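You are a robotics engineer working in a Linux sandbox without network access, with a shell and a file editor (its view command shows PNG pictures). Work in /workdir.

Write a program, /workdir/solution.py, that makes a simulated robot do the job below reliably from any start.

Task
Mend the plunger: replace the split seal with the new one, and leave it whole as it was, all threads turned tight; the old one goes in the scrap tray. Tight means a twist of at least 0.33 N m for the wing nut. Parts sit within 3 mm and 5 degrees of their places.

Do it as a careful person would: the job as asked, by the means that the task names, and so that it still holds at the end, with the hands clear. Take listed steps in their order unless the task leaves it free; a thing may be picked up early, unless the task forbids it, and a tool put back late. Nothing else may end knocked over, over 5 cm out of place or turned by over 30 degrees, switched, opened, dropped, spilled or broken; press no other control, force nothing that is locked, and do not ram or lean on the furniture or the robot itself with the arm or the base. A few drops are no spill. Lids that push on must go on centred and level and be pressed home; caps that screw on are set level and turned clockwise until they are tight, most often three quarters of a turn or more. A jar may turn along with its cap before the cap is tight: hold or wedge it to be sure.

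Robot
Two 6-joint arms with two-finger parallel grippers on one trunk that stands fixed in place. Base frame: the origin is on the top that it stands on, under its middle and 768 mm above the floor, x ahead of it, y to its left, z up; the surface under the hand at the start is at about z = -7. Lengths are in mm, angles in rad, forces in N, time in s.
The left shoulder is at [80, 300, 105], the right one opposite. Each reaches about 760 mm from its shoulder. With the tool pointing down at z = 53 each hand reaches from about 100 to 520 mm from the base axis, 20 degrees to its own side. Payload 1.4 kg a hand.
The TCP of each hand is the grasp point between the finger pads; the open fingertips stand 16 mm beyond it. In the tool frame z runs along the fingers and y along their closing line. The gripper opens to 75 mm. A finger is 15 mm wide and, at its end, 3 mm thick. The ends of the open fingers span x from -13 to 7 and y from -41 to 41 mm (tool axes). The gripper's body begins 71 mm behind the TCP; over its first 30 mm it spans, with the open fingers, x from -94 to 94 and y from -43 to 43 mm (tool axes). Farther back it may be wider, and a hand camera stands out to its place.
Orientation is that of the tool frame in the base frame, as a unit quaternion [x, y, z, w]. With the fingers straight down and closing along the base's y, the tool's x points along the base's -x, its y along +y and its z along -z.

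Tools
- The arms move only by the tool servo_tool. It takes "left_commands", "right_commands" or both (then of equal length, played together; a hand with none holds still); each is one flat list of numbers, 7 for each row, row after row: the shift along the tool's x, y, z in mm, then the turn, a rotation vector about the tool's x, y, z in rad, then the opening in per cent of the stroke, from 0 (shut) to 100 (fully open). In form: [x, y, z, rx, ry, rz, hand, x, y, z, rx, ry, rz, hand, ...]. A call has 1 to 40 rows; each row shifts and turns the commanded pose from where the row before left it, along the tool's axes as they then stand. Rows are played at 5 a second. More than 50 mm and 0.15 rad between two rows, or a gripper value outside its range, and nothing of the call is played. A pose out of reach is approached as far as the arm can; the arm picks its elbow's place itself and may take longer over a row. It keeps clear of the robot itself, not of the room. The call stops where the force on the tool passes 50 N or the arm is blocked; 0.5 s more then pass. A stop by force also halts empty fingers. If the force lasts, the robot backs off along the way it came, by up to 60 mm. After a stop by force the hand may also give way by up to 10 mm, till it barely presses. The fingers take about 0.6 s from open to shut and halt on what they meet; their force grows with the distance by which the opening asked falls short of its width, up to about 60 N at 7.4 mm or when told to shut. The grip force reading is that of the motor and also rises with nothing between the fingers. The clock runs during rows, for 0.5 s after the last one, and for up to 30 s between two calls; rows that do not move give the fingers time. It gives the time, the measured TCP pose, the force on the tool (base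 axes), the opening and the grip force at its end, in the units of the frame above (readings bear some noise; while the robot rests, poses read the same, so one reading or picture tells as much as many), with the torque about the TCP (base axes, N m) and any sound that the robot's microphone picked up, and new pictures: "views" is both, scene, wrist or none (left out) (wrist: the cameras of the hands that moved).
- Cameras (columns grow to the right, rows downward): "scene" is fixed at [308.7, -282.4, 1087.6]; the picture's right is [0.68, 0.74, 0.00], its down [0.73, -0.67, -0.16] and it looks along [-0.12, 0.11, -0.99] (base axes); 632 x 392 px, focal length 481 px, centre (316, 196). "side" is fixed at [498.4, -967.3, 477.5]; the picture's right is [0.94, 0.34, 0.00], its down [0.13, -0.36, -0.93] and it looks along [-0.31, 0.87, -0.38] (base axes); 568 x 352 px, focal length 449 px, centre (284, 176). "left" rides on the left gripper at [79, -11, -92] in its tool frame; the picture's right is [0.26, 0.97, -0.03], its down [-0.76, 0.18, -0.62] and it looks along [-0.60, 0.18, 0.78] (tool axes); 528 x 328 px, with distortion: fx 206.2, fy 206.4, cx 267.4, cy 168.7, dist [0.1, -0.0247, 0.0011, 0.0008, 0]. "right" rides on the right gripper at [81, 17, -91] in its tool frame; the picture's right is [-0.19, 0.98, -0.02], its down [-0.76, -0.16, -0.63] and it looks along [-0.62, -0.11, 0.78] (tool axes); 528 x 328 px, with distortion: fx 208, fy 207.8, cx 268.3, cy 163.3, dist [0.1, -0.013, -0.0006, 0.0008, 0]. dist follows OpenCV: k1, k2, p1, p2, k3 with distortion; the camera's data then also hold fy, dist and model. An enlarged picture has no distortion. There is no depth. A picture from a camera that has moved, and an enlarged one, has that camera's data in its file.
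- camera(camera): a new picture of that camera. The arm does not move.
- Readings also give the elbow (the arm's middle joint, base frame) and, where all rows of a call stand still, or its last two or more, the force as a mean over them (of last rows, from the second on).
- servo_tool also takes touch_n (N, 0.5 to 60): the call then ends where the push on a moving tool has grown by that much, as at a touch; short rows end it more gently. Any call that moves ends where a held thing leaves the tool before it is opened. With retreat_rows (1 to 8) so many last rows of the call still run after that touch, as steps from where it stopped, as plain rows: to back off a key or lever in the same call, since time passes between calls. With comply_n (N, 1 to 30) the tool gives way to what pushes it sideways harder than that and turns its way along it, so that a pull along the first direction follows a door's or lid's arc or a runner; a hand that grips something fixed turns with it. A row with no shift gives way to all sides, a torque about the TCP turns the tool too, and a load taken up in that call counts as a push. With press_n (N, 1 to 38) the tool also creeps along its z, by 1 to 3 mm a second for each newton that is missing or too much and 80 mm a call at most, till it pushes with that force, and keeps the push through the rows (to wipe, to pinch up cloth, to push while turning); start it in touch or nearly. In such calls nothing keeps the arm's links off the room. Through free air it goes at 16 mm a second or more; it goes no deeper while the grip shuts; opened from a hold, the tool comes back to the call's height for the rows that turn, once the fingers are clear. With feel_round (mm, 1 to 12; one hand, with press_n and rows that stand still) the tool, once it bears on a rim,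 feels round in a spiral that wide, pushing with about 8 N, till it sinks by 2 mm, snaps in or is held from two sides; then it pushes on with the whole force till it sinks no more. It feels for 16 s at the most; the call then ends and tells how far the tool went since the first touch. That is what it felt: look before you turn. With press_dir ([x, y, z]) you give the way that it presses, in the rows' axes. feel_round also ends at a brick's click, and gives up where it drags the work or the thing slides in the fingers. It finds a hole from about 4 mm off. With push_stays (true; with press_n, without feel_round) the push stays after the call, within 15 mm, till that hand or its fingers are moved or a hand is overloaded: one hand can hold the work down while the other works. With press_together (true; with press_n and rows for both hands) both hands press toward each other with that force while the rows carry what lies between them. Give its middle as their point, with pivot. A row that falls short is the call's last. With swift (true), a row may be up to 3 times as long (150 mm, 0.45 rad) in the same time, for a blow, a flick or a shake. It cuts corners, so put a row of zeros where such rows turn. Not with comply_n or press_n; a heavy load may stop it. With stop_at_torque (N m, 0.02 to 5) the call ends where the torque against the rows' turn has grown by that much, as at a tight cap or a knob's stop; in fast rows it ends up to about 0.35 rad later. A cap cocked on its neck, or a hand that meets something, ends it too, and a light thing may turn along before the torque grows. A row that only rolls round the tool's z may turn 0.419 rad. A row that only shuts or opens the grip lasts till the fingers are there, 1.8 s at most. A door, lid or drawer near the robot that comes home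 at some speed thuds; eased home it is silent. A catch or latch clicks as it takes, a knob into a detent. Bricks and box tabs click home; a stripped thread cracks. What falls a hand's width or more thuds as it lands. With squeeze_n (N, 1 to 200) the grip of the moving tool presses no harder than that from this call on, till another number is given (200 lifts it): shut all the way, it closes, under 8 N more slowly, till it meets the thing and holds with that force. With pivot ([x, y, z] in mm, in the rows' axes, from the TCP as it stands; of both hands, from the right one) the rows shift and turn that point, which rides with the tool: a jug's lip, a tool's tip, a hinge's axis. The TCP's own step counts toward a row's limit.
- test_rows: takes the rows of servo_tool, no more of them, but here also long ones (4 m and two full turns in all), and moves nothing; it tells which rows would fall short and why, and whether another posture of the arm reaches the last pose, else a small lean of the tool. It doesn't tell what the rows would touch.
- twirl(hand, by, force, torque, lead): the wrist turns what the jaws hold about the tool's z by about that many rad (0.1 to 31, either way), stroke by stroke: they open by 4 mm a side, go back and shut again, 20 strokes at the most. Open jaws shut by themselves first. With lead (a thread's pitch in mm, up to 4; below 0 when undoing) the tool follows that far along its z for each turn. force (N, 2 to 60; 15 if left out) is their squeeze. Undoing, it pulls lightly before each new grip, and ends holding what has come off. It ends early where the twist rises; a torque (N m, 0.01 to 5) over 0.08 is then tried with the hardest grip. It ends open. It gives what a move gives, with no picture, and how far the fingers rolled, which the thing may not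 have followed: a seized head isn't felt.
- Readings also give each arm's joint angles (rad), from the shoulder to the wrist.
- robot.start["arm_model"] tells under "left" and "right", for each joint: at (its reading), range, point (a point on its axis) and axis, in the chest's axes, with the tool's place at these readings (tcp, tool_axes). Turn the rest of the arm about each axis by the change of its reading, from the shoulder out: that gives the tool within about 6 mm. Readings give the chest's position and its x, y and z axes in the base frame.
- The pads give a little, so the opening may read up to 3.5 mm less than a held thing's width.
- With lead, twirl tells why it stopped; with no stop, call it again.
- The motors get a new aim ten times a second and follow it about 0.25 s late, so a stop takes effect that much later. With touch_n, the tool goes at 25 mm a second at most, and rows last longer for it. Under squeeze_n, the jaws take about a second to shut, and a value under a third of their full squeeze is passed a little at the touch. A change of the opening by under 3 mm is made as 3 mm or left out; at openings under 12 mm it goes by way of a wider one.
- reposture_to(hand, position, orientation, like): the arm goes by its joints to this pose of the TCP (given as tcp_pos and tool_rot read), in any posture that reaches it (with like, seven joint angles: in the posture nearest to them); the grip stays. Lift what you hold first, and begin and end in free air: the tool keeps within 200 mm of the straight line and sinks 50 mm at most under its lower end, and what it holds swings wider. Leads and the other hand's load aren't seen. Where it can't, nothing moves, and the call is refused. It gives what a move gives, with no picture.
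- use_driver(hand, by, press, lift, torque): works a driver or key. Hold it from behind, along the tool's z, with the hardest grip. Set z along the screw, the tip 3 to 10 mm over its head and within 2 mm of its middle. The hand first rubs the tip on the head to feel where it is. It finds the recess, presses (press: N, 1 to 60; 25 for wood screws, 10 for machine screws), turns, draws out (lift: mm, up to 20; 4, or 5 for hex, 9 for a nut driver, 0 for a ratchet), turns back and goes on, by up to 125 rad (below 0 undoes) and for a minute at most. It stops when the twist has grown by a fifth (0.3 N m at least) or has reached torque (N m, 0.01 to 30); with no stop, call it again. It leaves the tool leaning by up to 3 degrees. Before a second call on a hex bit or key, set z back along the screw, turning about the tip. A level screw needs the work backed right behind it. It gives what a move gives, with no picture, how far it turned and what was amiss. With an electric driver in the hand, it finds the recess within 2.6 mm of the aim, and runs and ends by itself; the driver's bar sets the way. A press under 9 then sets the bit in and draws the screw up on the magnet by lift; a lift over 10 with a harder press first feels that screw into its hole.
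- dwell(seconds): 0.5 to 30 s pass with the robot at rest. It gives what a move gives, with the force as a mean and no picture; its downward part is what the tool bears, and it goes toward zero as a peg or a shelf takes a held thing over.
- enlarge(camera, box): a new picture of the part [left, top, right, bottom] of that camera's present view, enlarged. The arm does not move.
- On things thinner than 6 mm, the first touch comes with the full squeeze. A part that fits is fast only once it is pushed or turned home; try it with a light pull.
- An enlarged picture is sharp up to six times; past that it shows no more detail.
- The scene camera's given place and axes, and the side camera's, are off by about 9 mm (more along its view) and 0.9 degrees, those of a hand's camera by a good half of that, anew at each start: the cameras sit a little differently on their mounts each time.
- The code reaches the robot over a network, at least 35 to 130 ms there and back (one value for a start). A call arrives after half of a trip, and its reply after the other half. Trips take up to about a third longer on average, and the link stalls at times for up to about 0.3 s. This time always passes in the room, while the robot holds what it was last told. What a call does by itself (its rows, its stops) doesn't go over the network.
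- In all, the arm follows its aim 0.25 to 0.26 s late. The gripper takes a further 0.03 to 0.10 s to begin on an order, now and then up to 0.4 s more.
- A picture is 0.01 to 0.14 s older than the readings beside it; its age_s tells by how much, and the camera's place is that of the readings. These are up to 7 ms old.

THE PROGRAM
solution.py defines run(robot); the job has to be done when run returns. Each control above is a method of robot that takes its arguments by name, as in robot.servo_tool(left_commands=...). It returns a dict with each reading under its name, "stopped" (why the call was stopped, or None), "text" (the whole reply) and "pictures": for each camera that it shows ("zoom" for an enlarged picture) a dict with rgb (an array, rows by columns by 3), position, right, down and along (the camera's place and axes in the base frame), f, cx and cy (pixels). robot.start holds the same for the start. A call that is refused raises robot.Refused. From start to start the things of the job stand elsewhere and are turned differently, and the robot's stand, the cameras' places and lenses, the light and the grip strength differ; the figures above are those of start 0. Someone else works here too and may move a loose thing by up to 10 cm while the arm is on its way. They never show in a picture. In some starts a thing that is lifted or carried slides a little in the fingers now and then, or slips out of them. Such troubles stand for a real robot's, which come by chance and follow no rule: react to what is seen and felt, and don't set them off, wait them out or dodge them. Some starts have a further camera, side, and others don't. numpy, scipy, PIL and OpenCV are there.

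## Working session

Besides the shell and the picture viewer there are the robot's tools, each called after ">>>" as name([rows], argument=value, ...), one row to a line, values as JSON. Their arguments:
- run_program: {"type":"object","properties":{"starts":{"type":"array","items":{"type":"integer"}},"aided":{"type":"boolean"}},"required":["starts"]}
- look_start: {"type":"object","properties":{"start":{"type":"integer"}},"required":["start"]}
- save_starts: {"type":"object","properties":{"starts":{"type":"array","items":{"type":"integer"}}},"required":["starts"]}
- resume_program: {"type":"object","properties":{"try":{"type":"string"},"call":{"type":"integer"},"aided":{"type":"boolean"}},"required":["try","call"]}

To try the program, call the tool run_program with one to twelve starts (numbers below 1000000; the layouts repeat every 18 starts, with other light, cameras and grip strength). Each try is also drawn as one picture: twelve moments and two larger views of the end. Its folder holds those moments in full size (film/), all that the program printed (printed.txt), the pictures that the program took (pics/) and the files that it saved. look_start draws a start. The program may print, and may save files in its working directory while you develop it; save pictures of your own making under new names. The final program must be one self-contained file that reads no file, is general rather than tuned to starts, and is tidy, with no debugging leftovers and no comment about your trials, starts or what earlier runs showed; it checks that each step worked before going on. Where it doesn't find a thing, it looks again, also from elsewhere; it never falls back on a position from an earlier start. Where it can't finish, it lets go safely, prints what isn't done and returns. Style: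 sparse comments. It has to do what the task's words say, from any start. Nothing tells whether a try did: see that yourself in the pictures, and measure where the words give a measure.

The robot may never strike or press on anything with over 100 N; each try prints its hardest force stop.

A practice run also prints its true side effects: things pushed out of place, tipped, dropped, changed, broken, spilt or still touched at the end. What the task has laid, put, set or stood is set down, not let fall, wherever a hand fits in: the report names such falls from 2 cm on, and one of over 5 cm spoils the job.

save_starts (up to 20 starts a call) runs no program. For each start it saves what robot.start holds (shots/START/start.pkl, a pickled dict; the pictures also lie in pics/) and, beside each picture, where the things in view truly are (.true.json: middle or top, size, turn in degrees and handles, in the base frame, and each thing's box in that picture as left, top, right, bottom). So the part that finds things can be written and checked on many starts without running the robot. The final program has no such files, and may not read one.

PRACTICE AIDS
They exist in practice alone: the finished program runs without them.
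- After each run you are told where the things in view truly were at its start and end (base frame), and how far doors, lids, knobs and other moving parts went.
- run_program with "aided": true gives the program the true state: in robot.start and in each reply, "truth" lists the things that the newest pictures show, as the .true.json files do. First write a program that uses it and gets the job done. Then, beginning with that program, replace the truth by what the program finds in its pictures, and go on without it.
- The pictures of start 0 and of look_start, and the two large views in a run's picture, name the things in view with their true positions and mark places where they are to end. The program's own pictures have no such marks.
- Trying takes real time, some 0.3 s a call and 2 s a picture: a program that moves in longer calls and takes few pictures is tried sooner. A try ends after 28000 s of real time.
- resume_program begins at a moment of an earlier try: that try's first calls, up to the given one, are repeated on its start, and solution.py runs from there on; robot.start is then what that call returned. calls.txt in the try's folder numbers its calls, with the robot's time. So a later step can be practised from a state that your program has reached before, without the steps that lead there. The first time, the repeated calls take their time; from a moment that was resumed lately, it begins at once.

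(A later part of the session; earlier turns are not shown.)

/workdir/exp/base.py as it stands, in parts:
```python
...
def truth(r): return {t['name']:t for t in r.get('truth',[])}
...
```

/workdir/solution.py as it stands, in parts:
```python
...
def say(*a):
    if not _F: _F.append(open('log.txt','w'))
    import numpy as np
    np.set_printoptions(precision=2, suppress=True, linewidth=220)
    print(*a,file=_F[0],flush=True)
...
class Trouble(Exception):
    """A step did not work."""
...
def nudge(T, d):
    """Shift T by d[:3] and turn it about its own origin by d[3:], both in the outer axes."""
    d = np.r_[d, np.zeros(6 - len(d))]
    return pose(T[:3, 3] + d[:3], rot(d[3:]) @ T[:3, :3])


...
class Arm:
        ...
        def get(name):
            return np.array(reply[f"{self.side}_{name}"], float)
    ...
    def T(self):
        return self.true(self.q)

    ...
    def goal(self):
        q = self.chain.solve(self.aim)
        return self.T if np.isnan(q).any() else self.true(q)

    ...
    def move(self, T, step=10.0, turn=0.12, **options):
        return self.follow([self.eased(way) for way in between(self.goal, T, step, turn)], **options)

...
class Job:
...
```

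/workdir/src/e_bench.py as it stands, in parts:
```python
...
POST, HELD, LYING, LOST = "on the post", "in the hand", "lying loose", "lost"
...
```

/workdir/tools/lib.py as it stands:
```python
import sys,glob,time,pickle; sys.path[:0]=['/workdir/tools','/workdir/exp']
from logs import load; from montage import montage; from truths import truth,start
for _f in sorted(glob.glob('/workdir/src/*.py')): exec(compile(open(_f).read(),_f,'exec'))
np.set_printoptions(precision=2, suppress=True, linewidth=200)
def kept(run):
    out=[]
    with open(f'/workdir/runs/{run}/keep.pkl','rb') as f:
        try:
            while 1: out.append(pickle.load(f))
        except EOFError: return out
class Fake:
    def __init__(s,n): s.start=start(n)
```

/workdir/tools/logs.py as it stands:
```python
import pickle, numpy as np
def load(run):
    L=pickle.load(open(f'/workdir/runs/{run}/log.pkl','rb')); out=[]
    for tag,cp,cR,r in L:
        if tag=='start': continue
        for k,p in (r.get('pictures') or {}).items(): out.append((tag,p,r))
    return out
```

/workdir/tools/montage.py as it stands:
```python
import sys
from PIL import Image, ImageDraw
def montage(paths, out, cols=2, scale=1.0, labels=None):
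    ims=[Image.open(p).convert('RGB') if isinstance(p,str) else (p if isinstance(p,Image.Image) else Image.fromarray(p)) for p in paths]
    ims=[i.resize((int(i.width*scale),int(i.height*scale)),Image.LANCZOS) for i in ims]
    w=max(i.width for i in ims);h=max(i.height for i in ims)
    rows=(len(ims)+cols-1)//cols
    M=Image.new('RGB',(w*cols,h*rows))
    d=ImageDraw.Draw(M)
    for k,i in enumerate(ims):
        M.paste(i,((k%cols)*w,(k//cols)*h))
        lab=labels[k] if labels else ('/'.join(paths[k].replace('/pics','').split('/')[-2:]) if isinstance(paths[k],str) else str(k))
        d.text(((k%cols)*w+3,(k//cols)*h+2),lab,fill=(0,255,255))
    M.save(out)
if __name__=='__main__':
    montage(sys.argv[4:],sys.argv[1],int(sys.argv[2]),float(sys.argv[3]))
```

View /tmp/m.png

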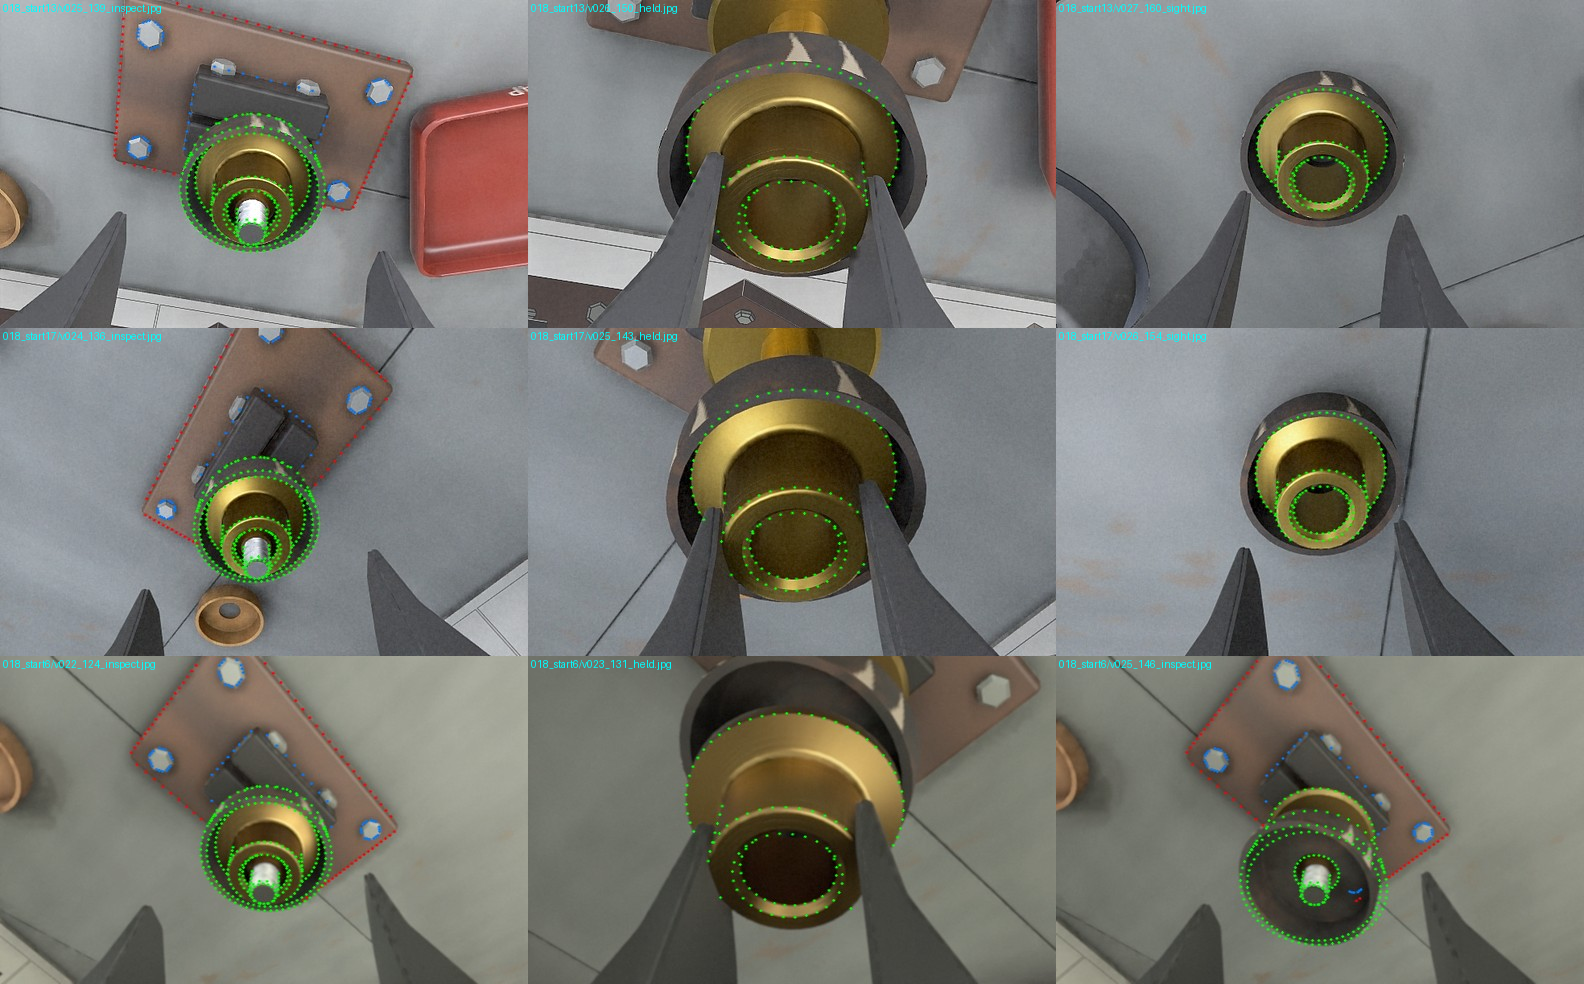

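```bash
cd /workdir && ls runs/018_start13 | grep -v '^v0' ; python3 - <<'E'
exec(open('tools/lib.py').read())
for n in (13,17,6,7,0,3,12,15):
    K=kept(f'018_start{n}')
    print('==',n,K[-1][2]['size'])
    last=None
    for tag,c,kw in K:
        st=[p[0] for p in kw['parts']]
        if st[0]==POST and st[3]==LYING:
            print(c,st[2])
            for k,t in kw['truth'].items():
                if ('seal' in k and 'new' not in k) or 'follow' in k: print('    ',{a:b for a,b in t.items() if a not in('box','boxes')})
E
```

```text
bare.png
calls.txt
film
film.png
keep.pkl
log.txt
pics
printed.txt
solution.py
== 13 [0.91 0.91 0.93]
135 on the post
     {'name': 'brass follower', 'centre': [235.0, 165.0, 78.0], 'size': [41.0, 39.0, 24.0], 'yaw': -131.0, 'tilt': 0, 'foot_top_z': [66.0, 90.0]}
     {'name': 'split seal', 'centre': [235.0, 165.0, 71.0], 'size': [51.0, 50.0, 15.0], 'yaw': -131.0, 'tilt': 0, 'foot_top_z': [63.0, 78.0]}
139 on the post
     {'name': 'brass follower', 'centre': [235.0, 165.0, 78.0], 'size': [41.0, 39.0, 24.0], 'yaw': -131.0, 'tilt': 0, 'foot_top_z': [66.0, 90.0]}
     {'name': 'split seal', 'centre': [235.0, 165.0, 71.0], 'size': [51.0, 50.0, 15.0], 'yaw': -131.0, 'tilt': 0, 'foot_top_z': [63.0, 78.0]}
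150 in the hand
     {'name': 'brass follower', 'centre': [235.0, 164.0, 121.0], 'size': [41.0, 39.0, 24.0], 'yaw': -131.0, 'tilt': 0, 'foot_top_z': [110.0, 133.0]}
     {'name': 'split seal', 'centre': [235.0, 164.0, 114.0], 'size': [51.0, 50.0, 15.0], 'yaw': -131.0, 'tilt': 0, 'foot_top_z': [106.0, 122.0]}
160 lying loose
     {'name': 'brass follower', 'centre': [98.0, 94.0, 15.0], 'size': [41.0, 39.0, 24.0], 'yaw': -174.0, 'tilt': 0, 'foot_top_z': [3.0, 26.0]}
     {'name': 'split seal', 'centre': [98.0, 94.0, 7.0], 'size': [51.0, 50.0, 15.0], 'yaw': -174.0, 'tilt': 0, 'foot_top_z': [0.0, 15.0]}
164 lying loose
     {'name': 'brass follower', 'centre': [98.0, 94.0, 15.0], 'size': [41.0, 39.0, 24.0], 'yaw': -174.0, 'tilt': 0, 'foot_top_z': [3.0, 26.0]}
     {'name': 'split seal', 'centre': [98.0, 94.0, 7.0], 'size': [51.0, 50.0, 15.0], 'yaw': -174.0, 'tilt': 0, 'foot_top_z': [0.0, 15.0]}
== 17 [0.9  0.9  1.02]
132 on the post
     {'name': 'brass follower', 'centre': [407.0, -257.0, 85.0], 'size': [41.0, 39.0, 26.0], 'yaw': -39.0, 'tilt': 0, 'foot_top_z': [72.0, 98.0]}
     {'name': 'split seal', 'centre': [407.0, -257.0, 77.0], 'size': [51.0, 50.0, 17.0], 'yaw': -39.0, 'tilt': 0, 'foot_top_z': [69.0, 86.0]}
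136 on the post
     {'name': 'brass follower', 'centre': [407.0, -257.0, 85.0], 'size': [41.0, 39.0, 26.0], 'yaw': -39.0, 'tilt': 0, 'foot_top_z': [72.0, 98.0]}
     {'name': 'split seal', 'centre': [407.0, -257.0, 77.0], 'size': [51.0, 50.0, 17.0], 'yaw': -39.0, 'tilt': 0, 'foot_top_z': [69.0, 86.0]}
143 in the hand
     {'name': 'brass follower', 'centre': [407.0, -259.0, 132.0], 'size': [41.0, 39.0, 26.0], 'yaw': -39.0, 'tilt': 1, 'foot_top_z': [119.0, 146.0]}
     {'name': 'split seal', 'centre': [407.0, -258.0, 124.0], 'size': [51.0, 50.0, 17.0], 'yaw': -39.0, 'tilt': 2, 'foot_top_z': [115.0, 134.0]}
154 lying loose
     {'name': 'brass follower', 'centre': [409.0, -482.0, 15.0], 'size': [41.0, 39.0, 26.0], 'yaw': -74.0, 'tilt': 0, 'foot_top_z': [2.0, 28.0]}
     {'name': 'split seal', 'centre': [409.0, -482.0, 7.0], 'size': [51.0, 50.0, 17.0], 'yaw': -74.0, 'tilt': 0, 'foot_top_z': [-1.0, 16.0]}
158 lying loose
     {'name': 'brass follower', 'centre': [409.0, -482.0, 15.0], 'size': [41.0, 39.0, 26.0], 'yaw': -74.0, 'tilt': 0, 'foot_top_z': [2.0, 28.0]}
     {'name': 'split seal', 'centre': [409.0, -482.0, 7.0], 'size': [51.0, 50.0, 17.0], 'yaw': -74.0, 'tilt': 0, 'foot_top_z': [-1.0, 16.0]}
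== 6 [0.97 0.97 0.96]
120 on the post
     {'name': 'brass follower', 'centre': [239.0, -45.0, 76.0], 'size': [44.0, 42.0, 25.0], 'yaw': -90.0, 'tilt': 0, 'foot_top_z': [64.0, 89.0]}
     {'name': 'split seal', 'centre': [239.0, -45.0, 69.0], 'size': [55.0, 53.0, 16.0], 'yaw': -90.0, 'tilt': 0, 'foot_top_z': [61.0, 77.0]}
124 on the post
     {'name': 'brass follower', 'centre': [239.0, -45.0, 76.0], 'size': [44.0, 42.0, 25.0], 'yaw': -90.0, 'tilt': 0, 'foot_top_z': [64.0, 89.0]}
     {'name': 'split seal', 'centre': [239.0, -45.0, 69.0], 'size': [55.0, 53.0, 16.0], 'yaw': -90.0, 'tilt': 0, 'foot_top_z': [61.0, 77.0]}
131 in the hand
     {'name': 'brass follower', 'centre': [241.0, -46.0, 120.0], 'size': [44.0, 42.0, 25.0], 'yaw': -90.0, 'tilt': 1, 'foot_top_z': [107.0, 132.0]}
     {'name': 'split seal', 'centre': [240.0, -46.0, 90.0], 'size': [55.0, 53.0, 16.0], 'yaw': -91.0, 'tilt': 15, 'foot_top_z': [72.0, 108.0]}
142 lying loose
     {'name': 'brass follower', 'centre': [117.0, -106.0, 7.0], 'size': [44.0, 42.0, 25.0], 'yaw': -71.0, 'tilt': 0, 'foot_top_z': [-6.0, 19.0]}
     {'name': 'split seal', 'centre': [240.0, -46.0, 90.0], 'size': [55.0, 53.0, 16.0], 'yaw': -91.0, 'tilt': 15, 'foot_top_z': [72.0, 108.0]}
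146 lying loose
     {'name': 'brass follower', 'centre': [117.0, -106.0, 7.0], 'size': [44.0, 42.0, 25.0], 'yaw': -71.0, 'tilt': 0, 'foot_top_z': [-6.0, 19.0]}
     {'name': 'split seal', 'centre': [240.0, -46.0, 90.0], 'size': [55.0, 53.0, 16.0], 'yaw': -91.0, 'tilt': 15, 'foot_top_z': [72.0, 108.0]}
== 7 [0.86 0.86 0.89]
114 on the post
     {'name': 'brass follower', 'centre': [201.0, -237.0, 68.0], 'size': [39.0, 37.0, 23.0], 'yaw': -95.0, 'tilt': 0, 'foot_top_z': [56.0, 79.0]}
     {'name': 'split seal', 'centre': [201.0, -237.0, 61.0], 'size': [48.0, 47.0, 15.0], 'yaw': -95.0, 'tilt': 0, 'foot_top_z': [53.0, 68.0]}
118 on the post
     {'name': 'brass follower', 'centre': [201.0, -237.0, 68.0], 'size': [39.0, 37.0, 23.0], 'yaw': -95.0, 'tilt': 0, 'foot_top_z': [56.0, 79.0]}
     {'name': 'split seal', 'centre': [201.0, -237.0, 61.0], 'size': [48.0, 47.0, 15.0], 'yaw': -95.0, 'tilt': 0, 'foot_top_z': [53.0, 68.0]}
== 0 [1.05 1.05 1.06]
142 on the post
     {'name': 'brass follower', 'centre': [306.0, -184.0, 83.0], 'size': [48.0, 45.0, 27.0], 'yaw': -48.0, 'tilt': 0, 'foot_top_z': [69.0, 96.0]}
     {'name': 'split seal', 'centre': [306.0, -184.0, 75.0], 'size': [59.0, 57.0, 18.0], 'yaw': -48.0, 'tilt': 0, 'foot_top_z': [66.0, 83.0]}
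146 on the post
     {'name': 'brass follower', 'centre': [306.0, -184.0, 83.0], 'size': [48.0, 45.0, 27.0], 'yaw': -48.0, 'tilt': 0, 'foot_top_z': [69.0, 96.0]}
     {'name': 'split seal', 'centre': [306.0, -184.0, 75.0], 'size': [59.0, 57.0, 18.0], 'yaw': -48.0, 'tilt': 0, 'foot_top_z': [66.0, 83.0]}
153 in the hand
     {'name': 'brass follower', 'centre': [308.0, -183.0, 130.0], 'size': [48.0, 45.0, 27.0], 'yaw': -48.0, 'tilt': 0, 'foot_top_z': [116.0, 143.0]}
     {'name': 'split seal', 'centre': [306.0, -184.0, 75.0], 'size': [59.0, 57.0, 18.0], 'yaw': -48.0, 'tilt': 2, 'foot_top_z': [65.0, 85.0]}
164 lying loose
     {'name': 'brass follower', 'centre': [241.0, -329.0, 7.0], 'size': [48.0, 45.0, 27.0], 'yaw': -81.0, 'tilt': 0, 'foot_top_z': [-7.0, 20.0]}
     {'name': 'split seal', 'centre': [306.0, -184.0, 75.0], 'size': [59.0, 57.0, 18.0], 'yaw': -48.0, 'tilt': 2, 'foot_top_z': [65.0, 85.0]}
168 lying loose
     {'name': 'brass follower', 'centre': [241.0, -329.0, 7.0], 'size': [48.0, 45.0, 27.0], 'yaw': -81.0, 'tilt': 0, 'foot_top_z': [-7.0, 20.0]}
     {'name': 'split seal', 'centre': [306.0, -184.0, 75.0], 'size': [59.0, 57.0, 18.0], 'yaw': -48.0, 'tilt': 2, 'foot_top_z': [65.0, 85.0]}
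== 3 [0.98 0.98 1.18]
158 on the post
     {'name': 'brass follower', 'centre': [333.0, -260.0, 96.0], 'size': [45.0, 43.0, 31.0], 'yaw': -43.0, 'tilt': 0, 'foot_top_z': [80.0, 111.0]}
     {'name': 'split seal', 'centre': [333.0, -260.0, 86.0], 'size': [56.0, 54.0, 20.0], 'yaw': -43.0, 'tilt': 0, 'foot_top_z': [76.0, 96.0]}
162 on the post
     {'name': 'brass follower', 'centre': [333.0, -260.0, 96.0], 'size': [45.0, 43.0, 31.0], 'yaw': -43.0, 'tilt': 0, 'foot_top_z': [80.0, 111.0]}
     {'name': 'split seal', 'centre': [333.0, -260.0, 86.0], 'size': [56.0, 54.0, 20.0], 'yaw': -43.0, 'tilt': 0, 'foot_top_z': [76.0, 96.0]}
168 in the hand
     {'name': 'brass follower', 'centre': [335.0, -260.0, 145.0], 'size': [45.0, 43.0, 31.0], 'yaw': -43.0, 'tilt': 0, 'foot_top_z': [130.0, 161.0]}
     {'name': 'split seal', 'centre': [333.0, -260.0, 86.0], 'size': [56.0, 54.0, 20.0], 'yaw': -43.0, 'tilt': 0, 'foot_top_z': [76.0, 96.0]}
179 lying loose
     {'name': 'brass follower', 'centre': [258.0, -15.0, 10.0], 'size': [45.0, 43.0, 31.0], 'yaw': 4.0, 'tilt': 0, 'foot_top_z': [-6.0, 25.0]}
     {'name': 'split seal', 'centre': [333.0, -260.0, 86.0], 'size': [56.0, 54.0, 20.0], 'yaw': -43.0, 'tilt': 0, 'foot_top_z': [76.0, 96.0]}
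183 lying loose
     {'name': 'brass follower', 'centre': [258.0, -15.0, 10.0], 'size': [45.0, 43.0, 31.0], 'yaw': 4.0, 'tilt': 0, 'foot_top_z': [-6.0, 25.0]}
     {'name': 'split seal', 'centre': [333.0, -260.0, 86.0], 'size': [56.0, 54.0, 20.0], 'yaw': -43.0, 'tilt': 0, 'foot_top_z': [76.0, 96.0]}
== 12 [0.87 0.87 0.95]
158 on the post
     {'name': 'brass follower', 'centre': [103.0, -88.0, 80.0], 'size': [40.0, 38.0, 24.0], 'yaw': 96.0, 'tilt': 0, 'foot_top_z': [67.0, 92.0]}
     {'name': 'split seal', 'centre': [103.0, -88.0, 72.0], 'size': [49.0, 48.0, 16.0], 'yaw': 96.0, 'tilt': 0, 'foot_top_z': [64.0, 80.0]}
162 on the post
     {'name': 'brass follower', 'centre': [103.0, -88.0, 80.0], 'size': [40.0, 38.0, 24.0], 'yaw': 96.0, 'tilt': 0, 'foot_top_z': [67.0, 92.0]}
     {'name': 'split seal', 'centre': [103.0, -88.0, 72.0], 'size': [49.0, 48.0, 16.0], 'yaw': 96.0, 'tilt': 0, 'foot_top_z': [64.0, 80.0]}
169 in the hand
     {'name': 'brass follower', 'centre': [103.0, -87.0, 123.0], 'size': [40.0, 38.0, 24.0], 'yaw': 96.0, 'tilt': 0, 'foot_top_z': [111.0, 135.0]}
     {'name': 'split seal', 'centre': [103.0, -88.0, 75.0], 'size': [49.0, 48.0, 16.0], 'yaw': 97.0, 'tilt': 3, 'foot_top_z': [66.0, 85.0]}
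181 lying loose
     {'name': 'brass follower', 'centre': [305.0, -190.0, 11.0], 'size': [40.0, 38.0, 24.0], 'yaw': 43.0, 'tilt': 0, 'foot_top_z': [-1.0, 23.0]}
     {'name': 'split seal', 'centre': [103.0, -88.0, 75.0], 'size': [49.0, 48.0, 16.0], 'yaw': 97.0, 'tilt': 3, 'foot_top_z': [66.0, 85.0]}
185 lying loose
     {'name': 'brass follower', 'centre': [305.0, -190.0, 11.0], 'size': [40.0, 38.0, 24.0], 'yaw': 43.0, 'tilt': 0, 'foot_top_z': [-1.0, 23.0]}
     {'name': 'split seal', 'centre': [103.0, -88.0, 75.0], 'size': [49.0, 48.0, 16.0], 'yaw': 97.0, 'tilt': 3, 'foot_top_z': [66.0, 85.0]}
== 15 [0.89 0.89 1.06]
149 on the post
     {'name': 'brass follower', 'centre': [347.0, 213.0, 81.0], 'size': [40.0, 39.0, 27.0], 'yaw': -135.0, 'tilt': 0, 'foot_top_z': [67.0, 94.0]}
     {'name': 'split seal', 'centre': [347.0, 213.0, 72.0], 'size': [50.0, 49.0, 18.0], 'yaw': -135.0, 'tilt': 0, 'foot_top_z': [64.0, 81.0]}
153 on the post
     {'name': 'brass follower', 'centre': [347.0, 213.0, 81.0], 'size': [40.0, 39.0, 27.0], 'yaw': -135.0, 'tilt': 0, 'foot_top_z': [67.0, 94.0]}
     {'name': 'split seal', 'centre': [347.0, 213.0, 72.0], 'size': [50.0, 49.0, 18.0], 'yaw': -135.0, 'tilt': 0, 'foot_top_z': [64.0, 81.0]}
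164 in the hand
     {'name': 'brass follower', 'centre': [348.0, 213.0, 130.0], 'size': [40.0, 39.0, 27.0], 'yaw': -135.0, 'tilt': 0, 'foot_top_z': [116.0, 144.0]}
     {'name': 'split seal', 'centre': [347.0, 213.0, 78.0], 'size': [50.0, 49.0, 18.0], 'yaw': -135.0, 'tilt': 5, 'foot_top_z': [67.0, 90.0]}
175 lying loose
     {'name': 'brass follower', 'centre': [154.0, 85.0, 4.0], 'size': [40.0, 39.0, 27.0], 'yaw': 173.0, 'tilt': 0, 'foot_top_z': [-9.0, 18.0]}
     {'name': 'split seal', 'centre': [347.0, 213.0, 78.0], 'size': [50.0, 49.0, 18.0], 'yaw': -135.0, 'tilt': 5, 'foot_top_z': [67.0, 90.0]}
179 lying loose
     {'name': 'brass follower', 'centre': [154.0, 85.0, 4.0], 'size': [40.0, 39.0, 27.0], 'yaw': 173.0, 'tilt': 0, 'foot_top_z': [-9.0, 18.0]}
     {'name': 'split seal', 'centre': [347.0, 213.0, 78.0], 'size': [50.0, 49.0, 18.0], 'yaw': -135.0, 'tilt': 5, 'foot_top_z': [67.0, 90.0]}
```

```bash
cd /workdir && cat tools/mk.sh && cat exp/r1.py | head -50 && cat > exp/x1.py <<'E'

def _tr(job):
    out=[]
    for k in ('brass follower','split seal','new seal'):
        t=job.robot.truth.get(k)
        if t: out.append(f"{k[:5]} {t['centre']} t{t['tilt']} y{t['yaw']:.0f}")
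    return ' | '.join(out)
def _fine(job,part,n,step):
    arm=job.arm; z0=arm.T[2,3]; g0=arm.goal[2,3]
    for k in range(n):
        stop=arm.move(nudge(arm.goal,step*Z),views='wrist')
        say(f'FINE {part.name} cmd {arm.goal[2,3]-g0:.1f} z {arm.T[2,3]-z0:.1f} F {arm.force} w {arm.width}',_tr(job),stop or '')
        if stop or abs(arm.T[2,3]-z0)>26: break
_lift=Job.lift_off
def lift_off(self,part,W):
    if part is self.bench.nut: return _lift(self,part,W)
    z0=self.arm.T[2,3]
    _fine(self,part,40,1.5)
    part.T=nudge(part.T,(self.arm.T[2,3]-z0)*Z)
    _lift(self,part,W)
    if part is self.bench.old: raise Trouble('enough')
    t=self.robot.truth
    if t['brass follower']['centre'][2]-t['split seal']['centre'][2]<22: raise Trouble('carried')
Job.lift_off=lift_off
E
sh tools/mk.sh exp/x1.py; python3 -c "import ast;ast.parse(open('solution.py').read())"; python3 tools/montage.py /tmp/m.png 2 1 $(ls runs/018_start7/film/* | tail -4); ls runs/018_start7/film
```

```text
cd /workdir; cat src/a0_debug.py src/[a-z]_*.py "$@" > solution.py; python3 -m py_compile solution.py

def run(robot):
    robot=Spy(robot)
    s=_pk.load(open('/workdir/shots/10/start.pkl','rb'))
    robot.start={**robot.start,'arm_model':s['arm_model'],'pictures':s['pictures']}
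    arm=Arm(robot,'right')
    arm.opening=0
    c=arm.read[:3,3].copy()
    arm.aim=about(c,-6*DEG*Z)@arm.read
    for k in range(26):
        arm.send([about(c,-1.5*DEG*Z)@arm.aim])
        r=robot.camera(camera='right')
        say(robot.truth['wing nut']['yaw'],robot.truth['wing nut']['centre'],robot.truth['brass follower']['yaw'])
        if arm.reply['stopped']: break
00_0s.png
01_15s.png
02_31s.png
03_45s.png
04_63s.png
05_81s.png
06_108s.png
07_126s.png
08_145s.png
09_165s.png
10_186s.png
11_205s.png
```

>>> run_program(starts=[13,17,7,6,15,0,1,2,5], aided=true)

```text
start 13: the program ran to its end; ended at 273 s after 162 calls; force stops 1, the hardest at 50 N; side effects: the hand isn't clear of pump follower; picture: runs/019_start13/film.png
truly, at the start (base frame, mm): new seal middle [212.0, 9.0, 7.0], turned -5.0 degrees; brass follower middle [235.0, 165.0, 78.0], turned -131.0 degrees; wing nut middle [235.0, 165.0, 101.0], turned 7.0 degrees; split seal middle [235.0, 165.0, 71.0], turned -131.0 degrees; pump scrap top [329.0, 282.0, 3.0], turned -106.0 degrees; scrap tray middle [329.0, 282.0, 11.0], turned -106.0 degrees; leaflet middle [419.0, 50.0, 120.0], turned -129.0 degrees; pump barrel middle [206.0, -398.0, 125.0], turned 134.0 degrees; soap box middle [778.0, 162.0, 42.0], turned -19.0 degrees
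truly, at the end (base frame, mm): new seal middle [212.0, 9.0, 7.0], turned -5.0 degrees; brass follower middle [236.0, 166.0, 79.0], turned -132.0 degrees; wing nut middle [269.0, 472.0, 9.0], turned 40.0 degrees; split seal middle [236.0, 165.0, 71.0], turned -131.0 degrees; pump scrap top [329.0, 282.0, 3.0], turned -106.0 degrees; scrap tray middle [329.0, 282.0, 11.0], turned -106.0 degrees; leaflet middle [419.0, 50.0, 120.0], turned -129.0 degrees; pump barrel middle [206.0, -398.0, 125.0], turned 134.0 degrees
Not done: take the follower off. Reason: the follower does not come off.

start 17: the program ran to its end; ended at 303 s after 212 calls; force stops 0; side effects: pump cup old is still touched; picture: runs/019_start17/film.png
truly, at the start (base frame, mm): new seal middle [521.0, -282.0, 7.0], turned -89.0 degrees; brass follower middle [407.0, -257.0, 85.0], turned -39.0 degrees; wing nut middle [407.0, -257.0, 110.0], turned -99.0 degrees; split seal middle [407.0, -257.0, 77.0], turned -39.0 degrees; pump scrap top [151.0, -115.0, 3.0], turned -42.0 degrees; soap box middle [365.0, 350.0, 26.0], turned -34.0 degrees; leaflet middle [640.0, -71.0, 130.0], turned -37.0 degrees; scrap tray middle [151.0, -115.0, 11.0], turned -42.0 degrees
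truly, at the end (base frame, mm): new seal middle [521.0, -282.0, 7.0], turned -89.0 degrees; brass follower middle [392.0, -474.0, 12.0], turned -74.0 degrees; wing nut middle [326.0, -374.0, 9.0], turned -17.0 degrees; split seal middle [406.0, -258.0, 139.0], turned -39.0 degrees; pump scrap top [151.0, -115.0, 3.0], turned -42.0 degrees; soap box middle [365.0, 350.0, 26.0], turned -34.0 degrees; leaflet middle [640.0, -71.0, 130.0], turned -37.0 degrees; scrap tray middle [151.0, -115.0, 11.0], turned -42.0 degrees
Not done: put the split seal in the scrap tray. Reason: enough.

start 7: the program ran to its end; ended at 261 s after 184 calls; force stops 0; side effects: pump cup old is still touched; picture: runs/019_start7/film.png
truly, at the start (base frame, mm): new seal middle [200.0, -369.0, 0.0], turned 62.0 degrees; brass follower middle [201.0, -237.0, 68.0], turned -95.0 degrees; wing nut middle [201.0, -237.0, 90.0], turned 130.0 degrees; split seal middle [201.0, -237.0, 61.0], turned -95.0 degrees; pump scrap top [143.0, -47.0, -4.0], turned -74.0 degrees; leaflet middle [515.0, -340.0, 108.0], turned -110.0 degrees; mosquito coil box middle [706.0, 285.0, 48.0], turned -96.0 degrees; soap box middle [636.0, 110.0, 18.0], turned -67.0 degrees; scrap tray middle [143.0, -47.0, 4.0], turned -74.0 degrees
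truly, at the end (base frame, mm): new seal middle [200.0, -369.0, 0.0], turned 62.0 degrees; brass follower middle [317.0, -80.0, 4.0], turned -48.0 degrees; wing nut middle [336.0, -199.0, 1.0], turned 19.0 degrees; split seal middle [203.0, -238.0, 108.0], turned -96.0 degrees; pump scrap top [143.0, -47.0, -4.0], turned -74.0 degrees; scrap tray middle [143.0, -47.0, 4.0], turned -74.0 degrees; mosquito coil box middle [706.0, 285.0, 48.0], turned -96.0 degrees; soap box middle [636.0, 110.0, 18.0], turned -67.0 degrees; leaflet middle [515.0, -340.0, 108.0], turned -110.0 degrees
Not done: put the split seal in the scrap tray. Reason: enough.

start 6: the program ran to its end; ended at 277 s after 194 calls; force stops 0; side effects: pump cup old is still touched; picture: runs/019_start6/film.png
truly, at the start (base frame, mm): new seal middle [341.0, -170.0, 2.0], turned 161.0 degrees; brass follower middle [239.0, -45.0, 76.0], turned -90.0 degrees; wing nut middle [239.0, -45.0, 100.0], turned -68.0 degrees; split seal middle [239.0, -45.0, 69.0], turned -90.0 degrees; pump scrap top [320.0, 218.0, -2.0], turned -112.0 degrees; scrap tray middle [320.0, 218.0, 6.0], turned -112.0 degrees; leaflet middle [584.0, -58.0, 117.0], turned -111.0 degrees; pump barrel middle [625.0, -525.0, 121.0], turned -97.0 degrees; soap box middle [729.0, 265.0, 11.0], turned -148.0 degrees; mosquito coil box middle [719.0, 430.0, 58.0], turned 0.0 degrees
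truly, at the end (base frame, mm): new seal middle [341.0, -170.0, 2.0], turned 161.0 degrees; brass follower middle [117.0, -105.0, 7.0], turned -71.0 degrees; wing nut middle [230.0, -206.0, 4.0], turned -151.0 degrees; split seal middle [237.0, -47.0, 122.0], turned -90.0 degrees; pump scrap top [320.0, 218.0, -2.0], turned -112.0 degrees; scrap tray middle [320.0, 218.0, 6.0], turned -112.0 degrees; leaflet middle [584.0, -58.0, 117.0], turned -111.0 degrees; soap box middle [729.0, 265.0, 11.0], turned -148.0 degrees; mosquito coil box middle [719.0, 430.0, 58.0], turned 0.0 degrees
Not done: put the split seal in the scrap tray. Reason: enough.

start 15: the program ran to its end; ended at 351 s after 223 calls; force stops 0; side effects: pump cup old is still touched; picture: runs/019_start15/film.png
truly, at the start (base frame, mm): new seal middle [282.0, 64.0, 0.0], turned -24.0 degrees; brass follower middle [347.0, 213.0, 81.0], turned -135.0 degrees; wing nut middle [347.0, 213.0, 106.0], turned -57.0 degrees; split seal middle [347.0, 213.0, 72.0], turned -135.0 degrees; pump scrap top [456.0, 494.0, -5.0], turned -158.0 degrees; pump barrel middle [244.0, -425.0, 120.0], turned 144.0 degrees; scrap tray middle [456.0, 494.0, 5.0], turned -158.0 degrees; leaflet middle [625.0, 84.0, 125.0], turned -125.0 degrees
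truly, at the end (base frame, mm): new seal middle [282.0, 64.0, 0.0], turned -24.0 degrees; brass follower middle [155.0, 87.0, 4.0], turned 174.0 degrees; wing nut middle [327.0, 388.0, 1.0], turned -161.0 degrees; split seal middle [346.0, 213.0, 132.0], turned -135.0 degrees; pump scrap top [456.0, 494.0, -5.0], turned -158.0 degrees; pump barrel middle [244.0, -425.0, 120.0], turned 144.0 degrees; leaflet middle [625.0, 84.0, 125.0], turned -125.0 degrees; scrap tray middle [456.0, 494.0, 5.0], turned -158.0 degrees
Not done: put the split seal in the scrap tray. Reason: enough.

start 0: the program ran to its end; ended at 347 s after 228 calls; force stops 0; side effects: pump cup old is still touched; picture: runs/019_start0/film.png
truly, at the start (base frame, mm): new seal middle [366.0, -375.0, 2.0], turned -122.0 degrees; brass follower middle [306.0, -184.0, 83.0], turned -48.0 degrees; wing nut middle [306.0, -184.0, 109.0], turned 113.0 degrees; split seal middle [306.0, -184.0, 75.0], turned -48.0 degrees; pump scrap top [123.0, -121.0, -3.0], turned -102.0 degrees; soap box middle [339.0, 490.0, 20.0], turned -7.0 degrees; leaflet middle [497.0, -87.0, 115.0], turned -48.0 degrees; mosquito coil box middle [266.0, 573.0, 58.0], turned -1.0 degrees; scrap tray middle [123.0, -121.0, 5.0], turned -102.0 degrees
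truly, at the end (base frame, mm): new seal middle [366.0, -375.0, 2.0], turned -122.0 degrees; brass follower middle [241.0, -329.0, 7.0], turned -81.0 degrees; wing nut middle [271.0, -460.0, 3.0], turned -36.0 degrees; split seal middle [307.0, -185.0, 134.0], turned -48.0 degrees; pump scrap top [123.0, -121.0, -3.0], turned -102.0 degrees; leaflet middle [497.0, -87.0, 115.0], turned -48.0 degrees; soap box middle [339.0, 490.0, 20.0], turned -7.0 degrees; scrap tray middle [123.0, -121.0, 5.0], turned -102.0 degrees; mosquito coil box middle [266.0, 573.0, 58.0], turned -1.0 degrees
Not done: put the split seal in the scrap tray. Reason: enough.

start 1: the program ran to its end; ended at 290 s after 197 calls; force stops 0; side effects: pump cup old is still touched; picture: runs/019_start1/film.png
truly, at the start (base frame, mm): new seal middle [407.0, -273.0, 7.0], turned 110.0 degrees; brass follower middle [330.0, -204.0, 86.0], turned -49.0 degrees; wing nut middle [330.0, -204.0, 112.0], turned -64.0 degrees; split seal middle [330.0, -204.0, 78.0], turned -49.0 degrees; pump scrap top [152.0, -166.0, 2.0], turned -38.0 degrees; soap box middle [494.0, 360.0, 27.0], turned -69.0 degrees; mosquito coil box middle [311.0, 490.0, 58.0], turned -70.0 degrees; leaflet middle [553.0, -62.0, 131.0], turned -44.0 degrees; scrap tray middle [152.0, -166.0, 11.0], turned -38.0 degrees
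truly, at the end (base frame, mm): new seal middle [407.0, -273.0, 7.0], turned 110.0 degrees; brass follower middle [233.0, -45.0, 11.0], turned -12.0 degrees; wing nut middle [311.0, -396.0, 8.0], turned -21.0 degrees; split seal middle [330.0, -204.0, 135.0], turned -49.0 degrees; pump scrap top [152.0, -166.0, 2.0], turned -38.0 degrees; soap box middle [494.0, 360.0, 27.0], turned -69.0 degrees; mosquito coil box middle [311.0, 490.0, 58.0], turned -70.0 degrees; scrap tray middle [152.0, -166.0, 11.0], turned -38.0 degrees; leaflet middle [553.0, -62.0, 131.0], turned -44.0 degrees
Not done: put the split seal in the scrap tray. Reason: enough.

start 2: the program ran to its end; ended at 427 s after 254 calls; force stops 0; side effects: pump cup old is still touched; picture: runs/019_start2/film.png
truly, at the start (base frame, mm): new seal middle [223.0, -180.0, 4.0], turned -10.0 degrees; brass follower middle [212.0, -70.0, 77.0], turned -93.0 degrees; wing nut middle [212.0, -70.0, 99.0], turned -93.0 degrees; split seal middle [212.0, -70.0, 70.0], turned -93.0 degrees; pump scrap top [321.0, -75.0, 0.0], turned -95.0 degrees; pump barrel middle [509.0, -465.0, 140.0], turned -136.0 degrees; leaflet middle [512.0, -70.0, 133.0], turned -94.0 degrees; scrap tray middle [321.0, -75.0, 8.0], turned -95.0 degrees; soap box middle [655.0, 285.0, 24.0], turned -49.0 degrees; mosquito coil box middle [669.0, 434.0, 15.0], turned -56.0 degrees
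truly, at the end (base frame, mm): new seal middle [223.0, -180.0, 4.0], turned -10.0 degrees; brass follower middle [61.0, -545.0, 9.0], turned 119.0 degrees; wing nut middle [135.0, 86.0, 6.0], turned -13.0 degrees; split seal middle [212.0, -71.0, 122.0], turned -93.0 degrees; pump scrap top [321.0, -75.0, 0.0], turned -95.0 degrees; scrap tray middle [321.0, -75.0, 8.0], turned -95.0 degrees; soap box middle [655.0, 285.0, 24.0], turned -49.0 degrees; leaflet middle [512.0, -70.0, 133.0], turned -94.0 degrees; mosquito coil box middle [669.0, 434.0, 15.0], turned -56.0 degrees
Not done: put the split seal in the scrap tray. Reason: enough.

start 5: the program ran to its end; ended at 322 s after 219 calls; force stops 0; side effects: pump cup old is still touched; picture: runs/019_start5/film.png
truly, at the start (base frame, mm): new seal middle [408.0, -297.0, 1.0], turned 65.0 degrees; brass follower middle [337.0, -205.0, 83.0], turned -46.0 degrees; wing nut middle [337.0, -205.0, 107.0], turned 31.0 degrees; split seal middle [337.0, -205.0, 74.0], turned -46.0 degrees; pump scrap top [185.0, -127.0, -3.0], turned -13.0 degrees; soap box middle [415.0, 374.0, 26.0], turned 3.0 degrees; mosquito coil box middle [303.0, 506.0, 59.0], turned -83.0 degrees; leaflet middle [550.0, -96.0, 132.0], turned -34.0 degrees; scrap tray middle [185.0, -127.0, 7.0], turned -13.0 degrees
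truly, at the end (base frame, mm): new seal middle [408.0, -297.0, 1.0], turned 65.0 degrees; brass follower middle [403.0, -458.0, 6.0], turned -88.0 degrees; wing nut middle [305.0, -373.0, 3.0], turned -17.0 degrees; split seal middle [340.0, -205.0, 141.0], turned -46.0 degrees; pump scrap top [185.0, -127.0, -3.0], turned -13.0 degrees; soap box middle [415.0, 374.0, 26.0], turned 3.0 degrees; scrap tray middle [185.0, -127.0, 7.0], turned -13.0 degrees; mosquito coil box middle [303.0, 506.0, 59.0], turned -83.0 degrees; leaflet middle [550.0, -96.0, 132.0], turned -34.0 degrees
Not done: put the split seal in the scrap tray. Reason: enough.
```

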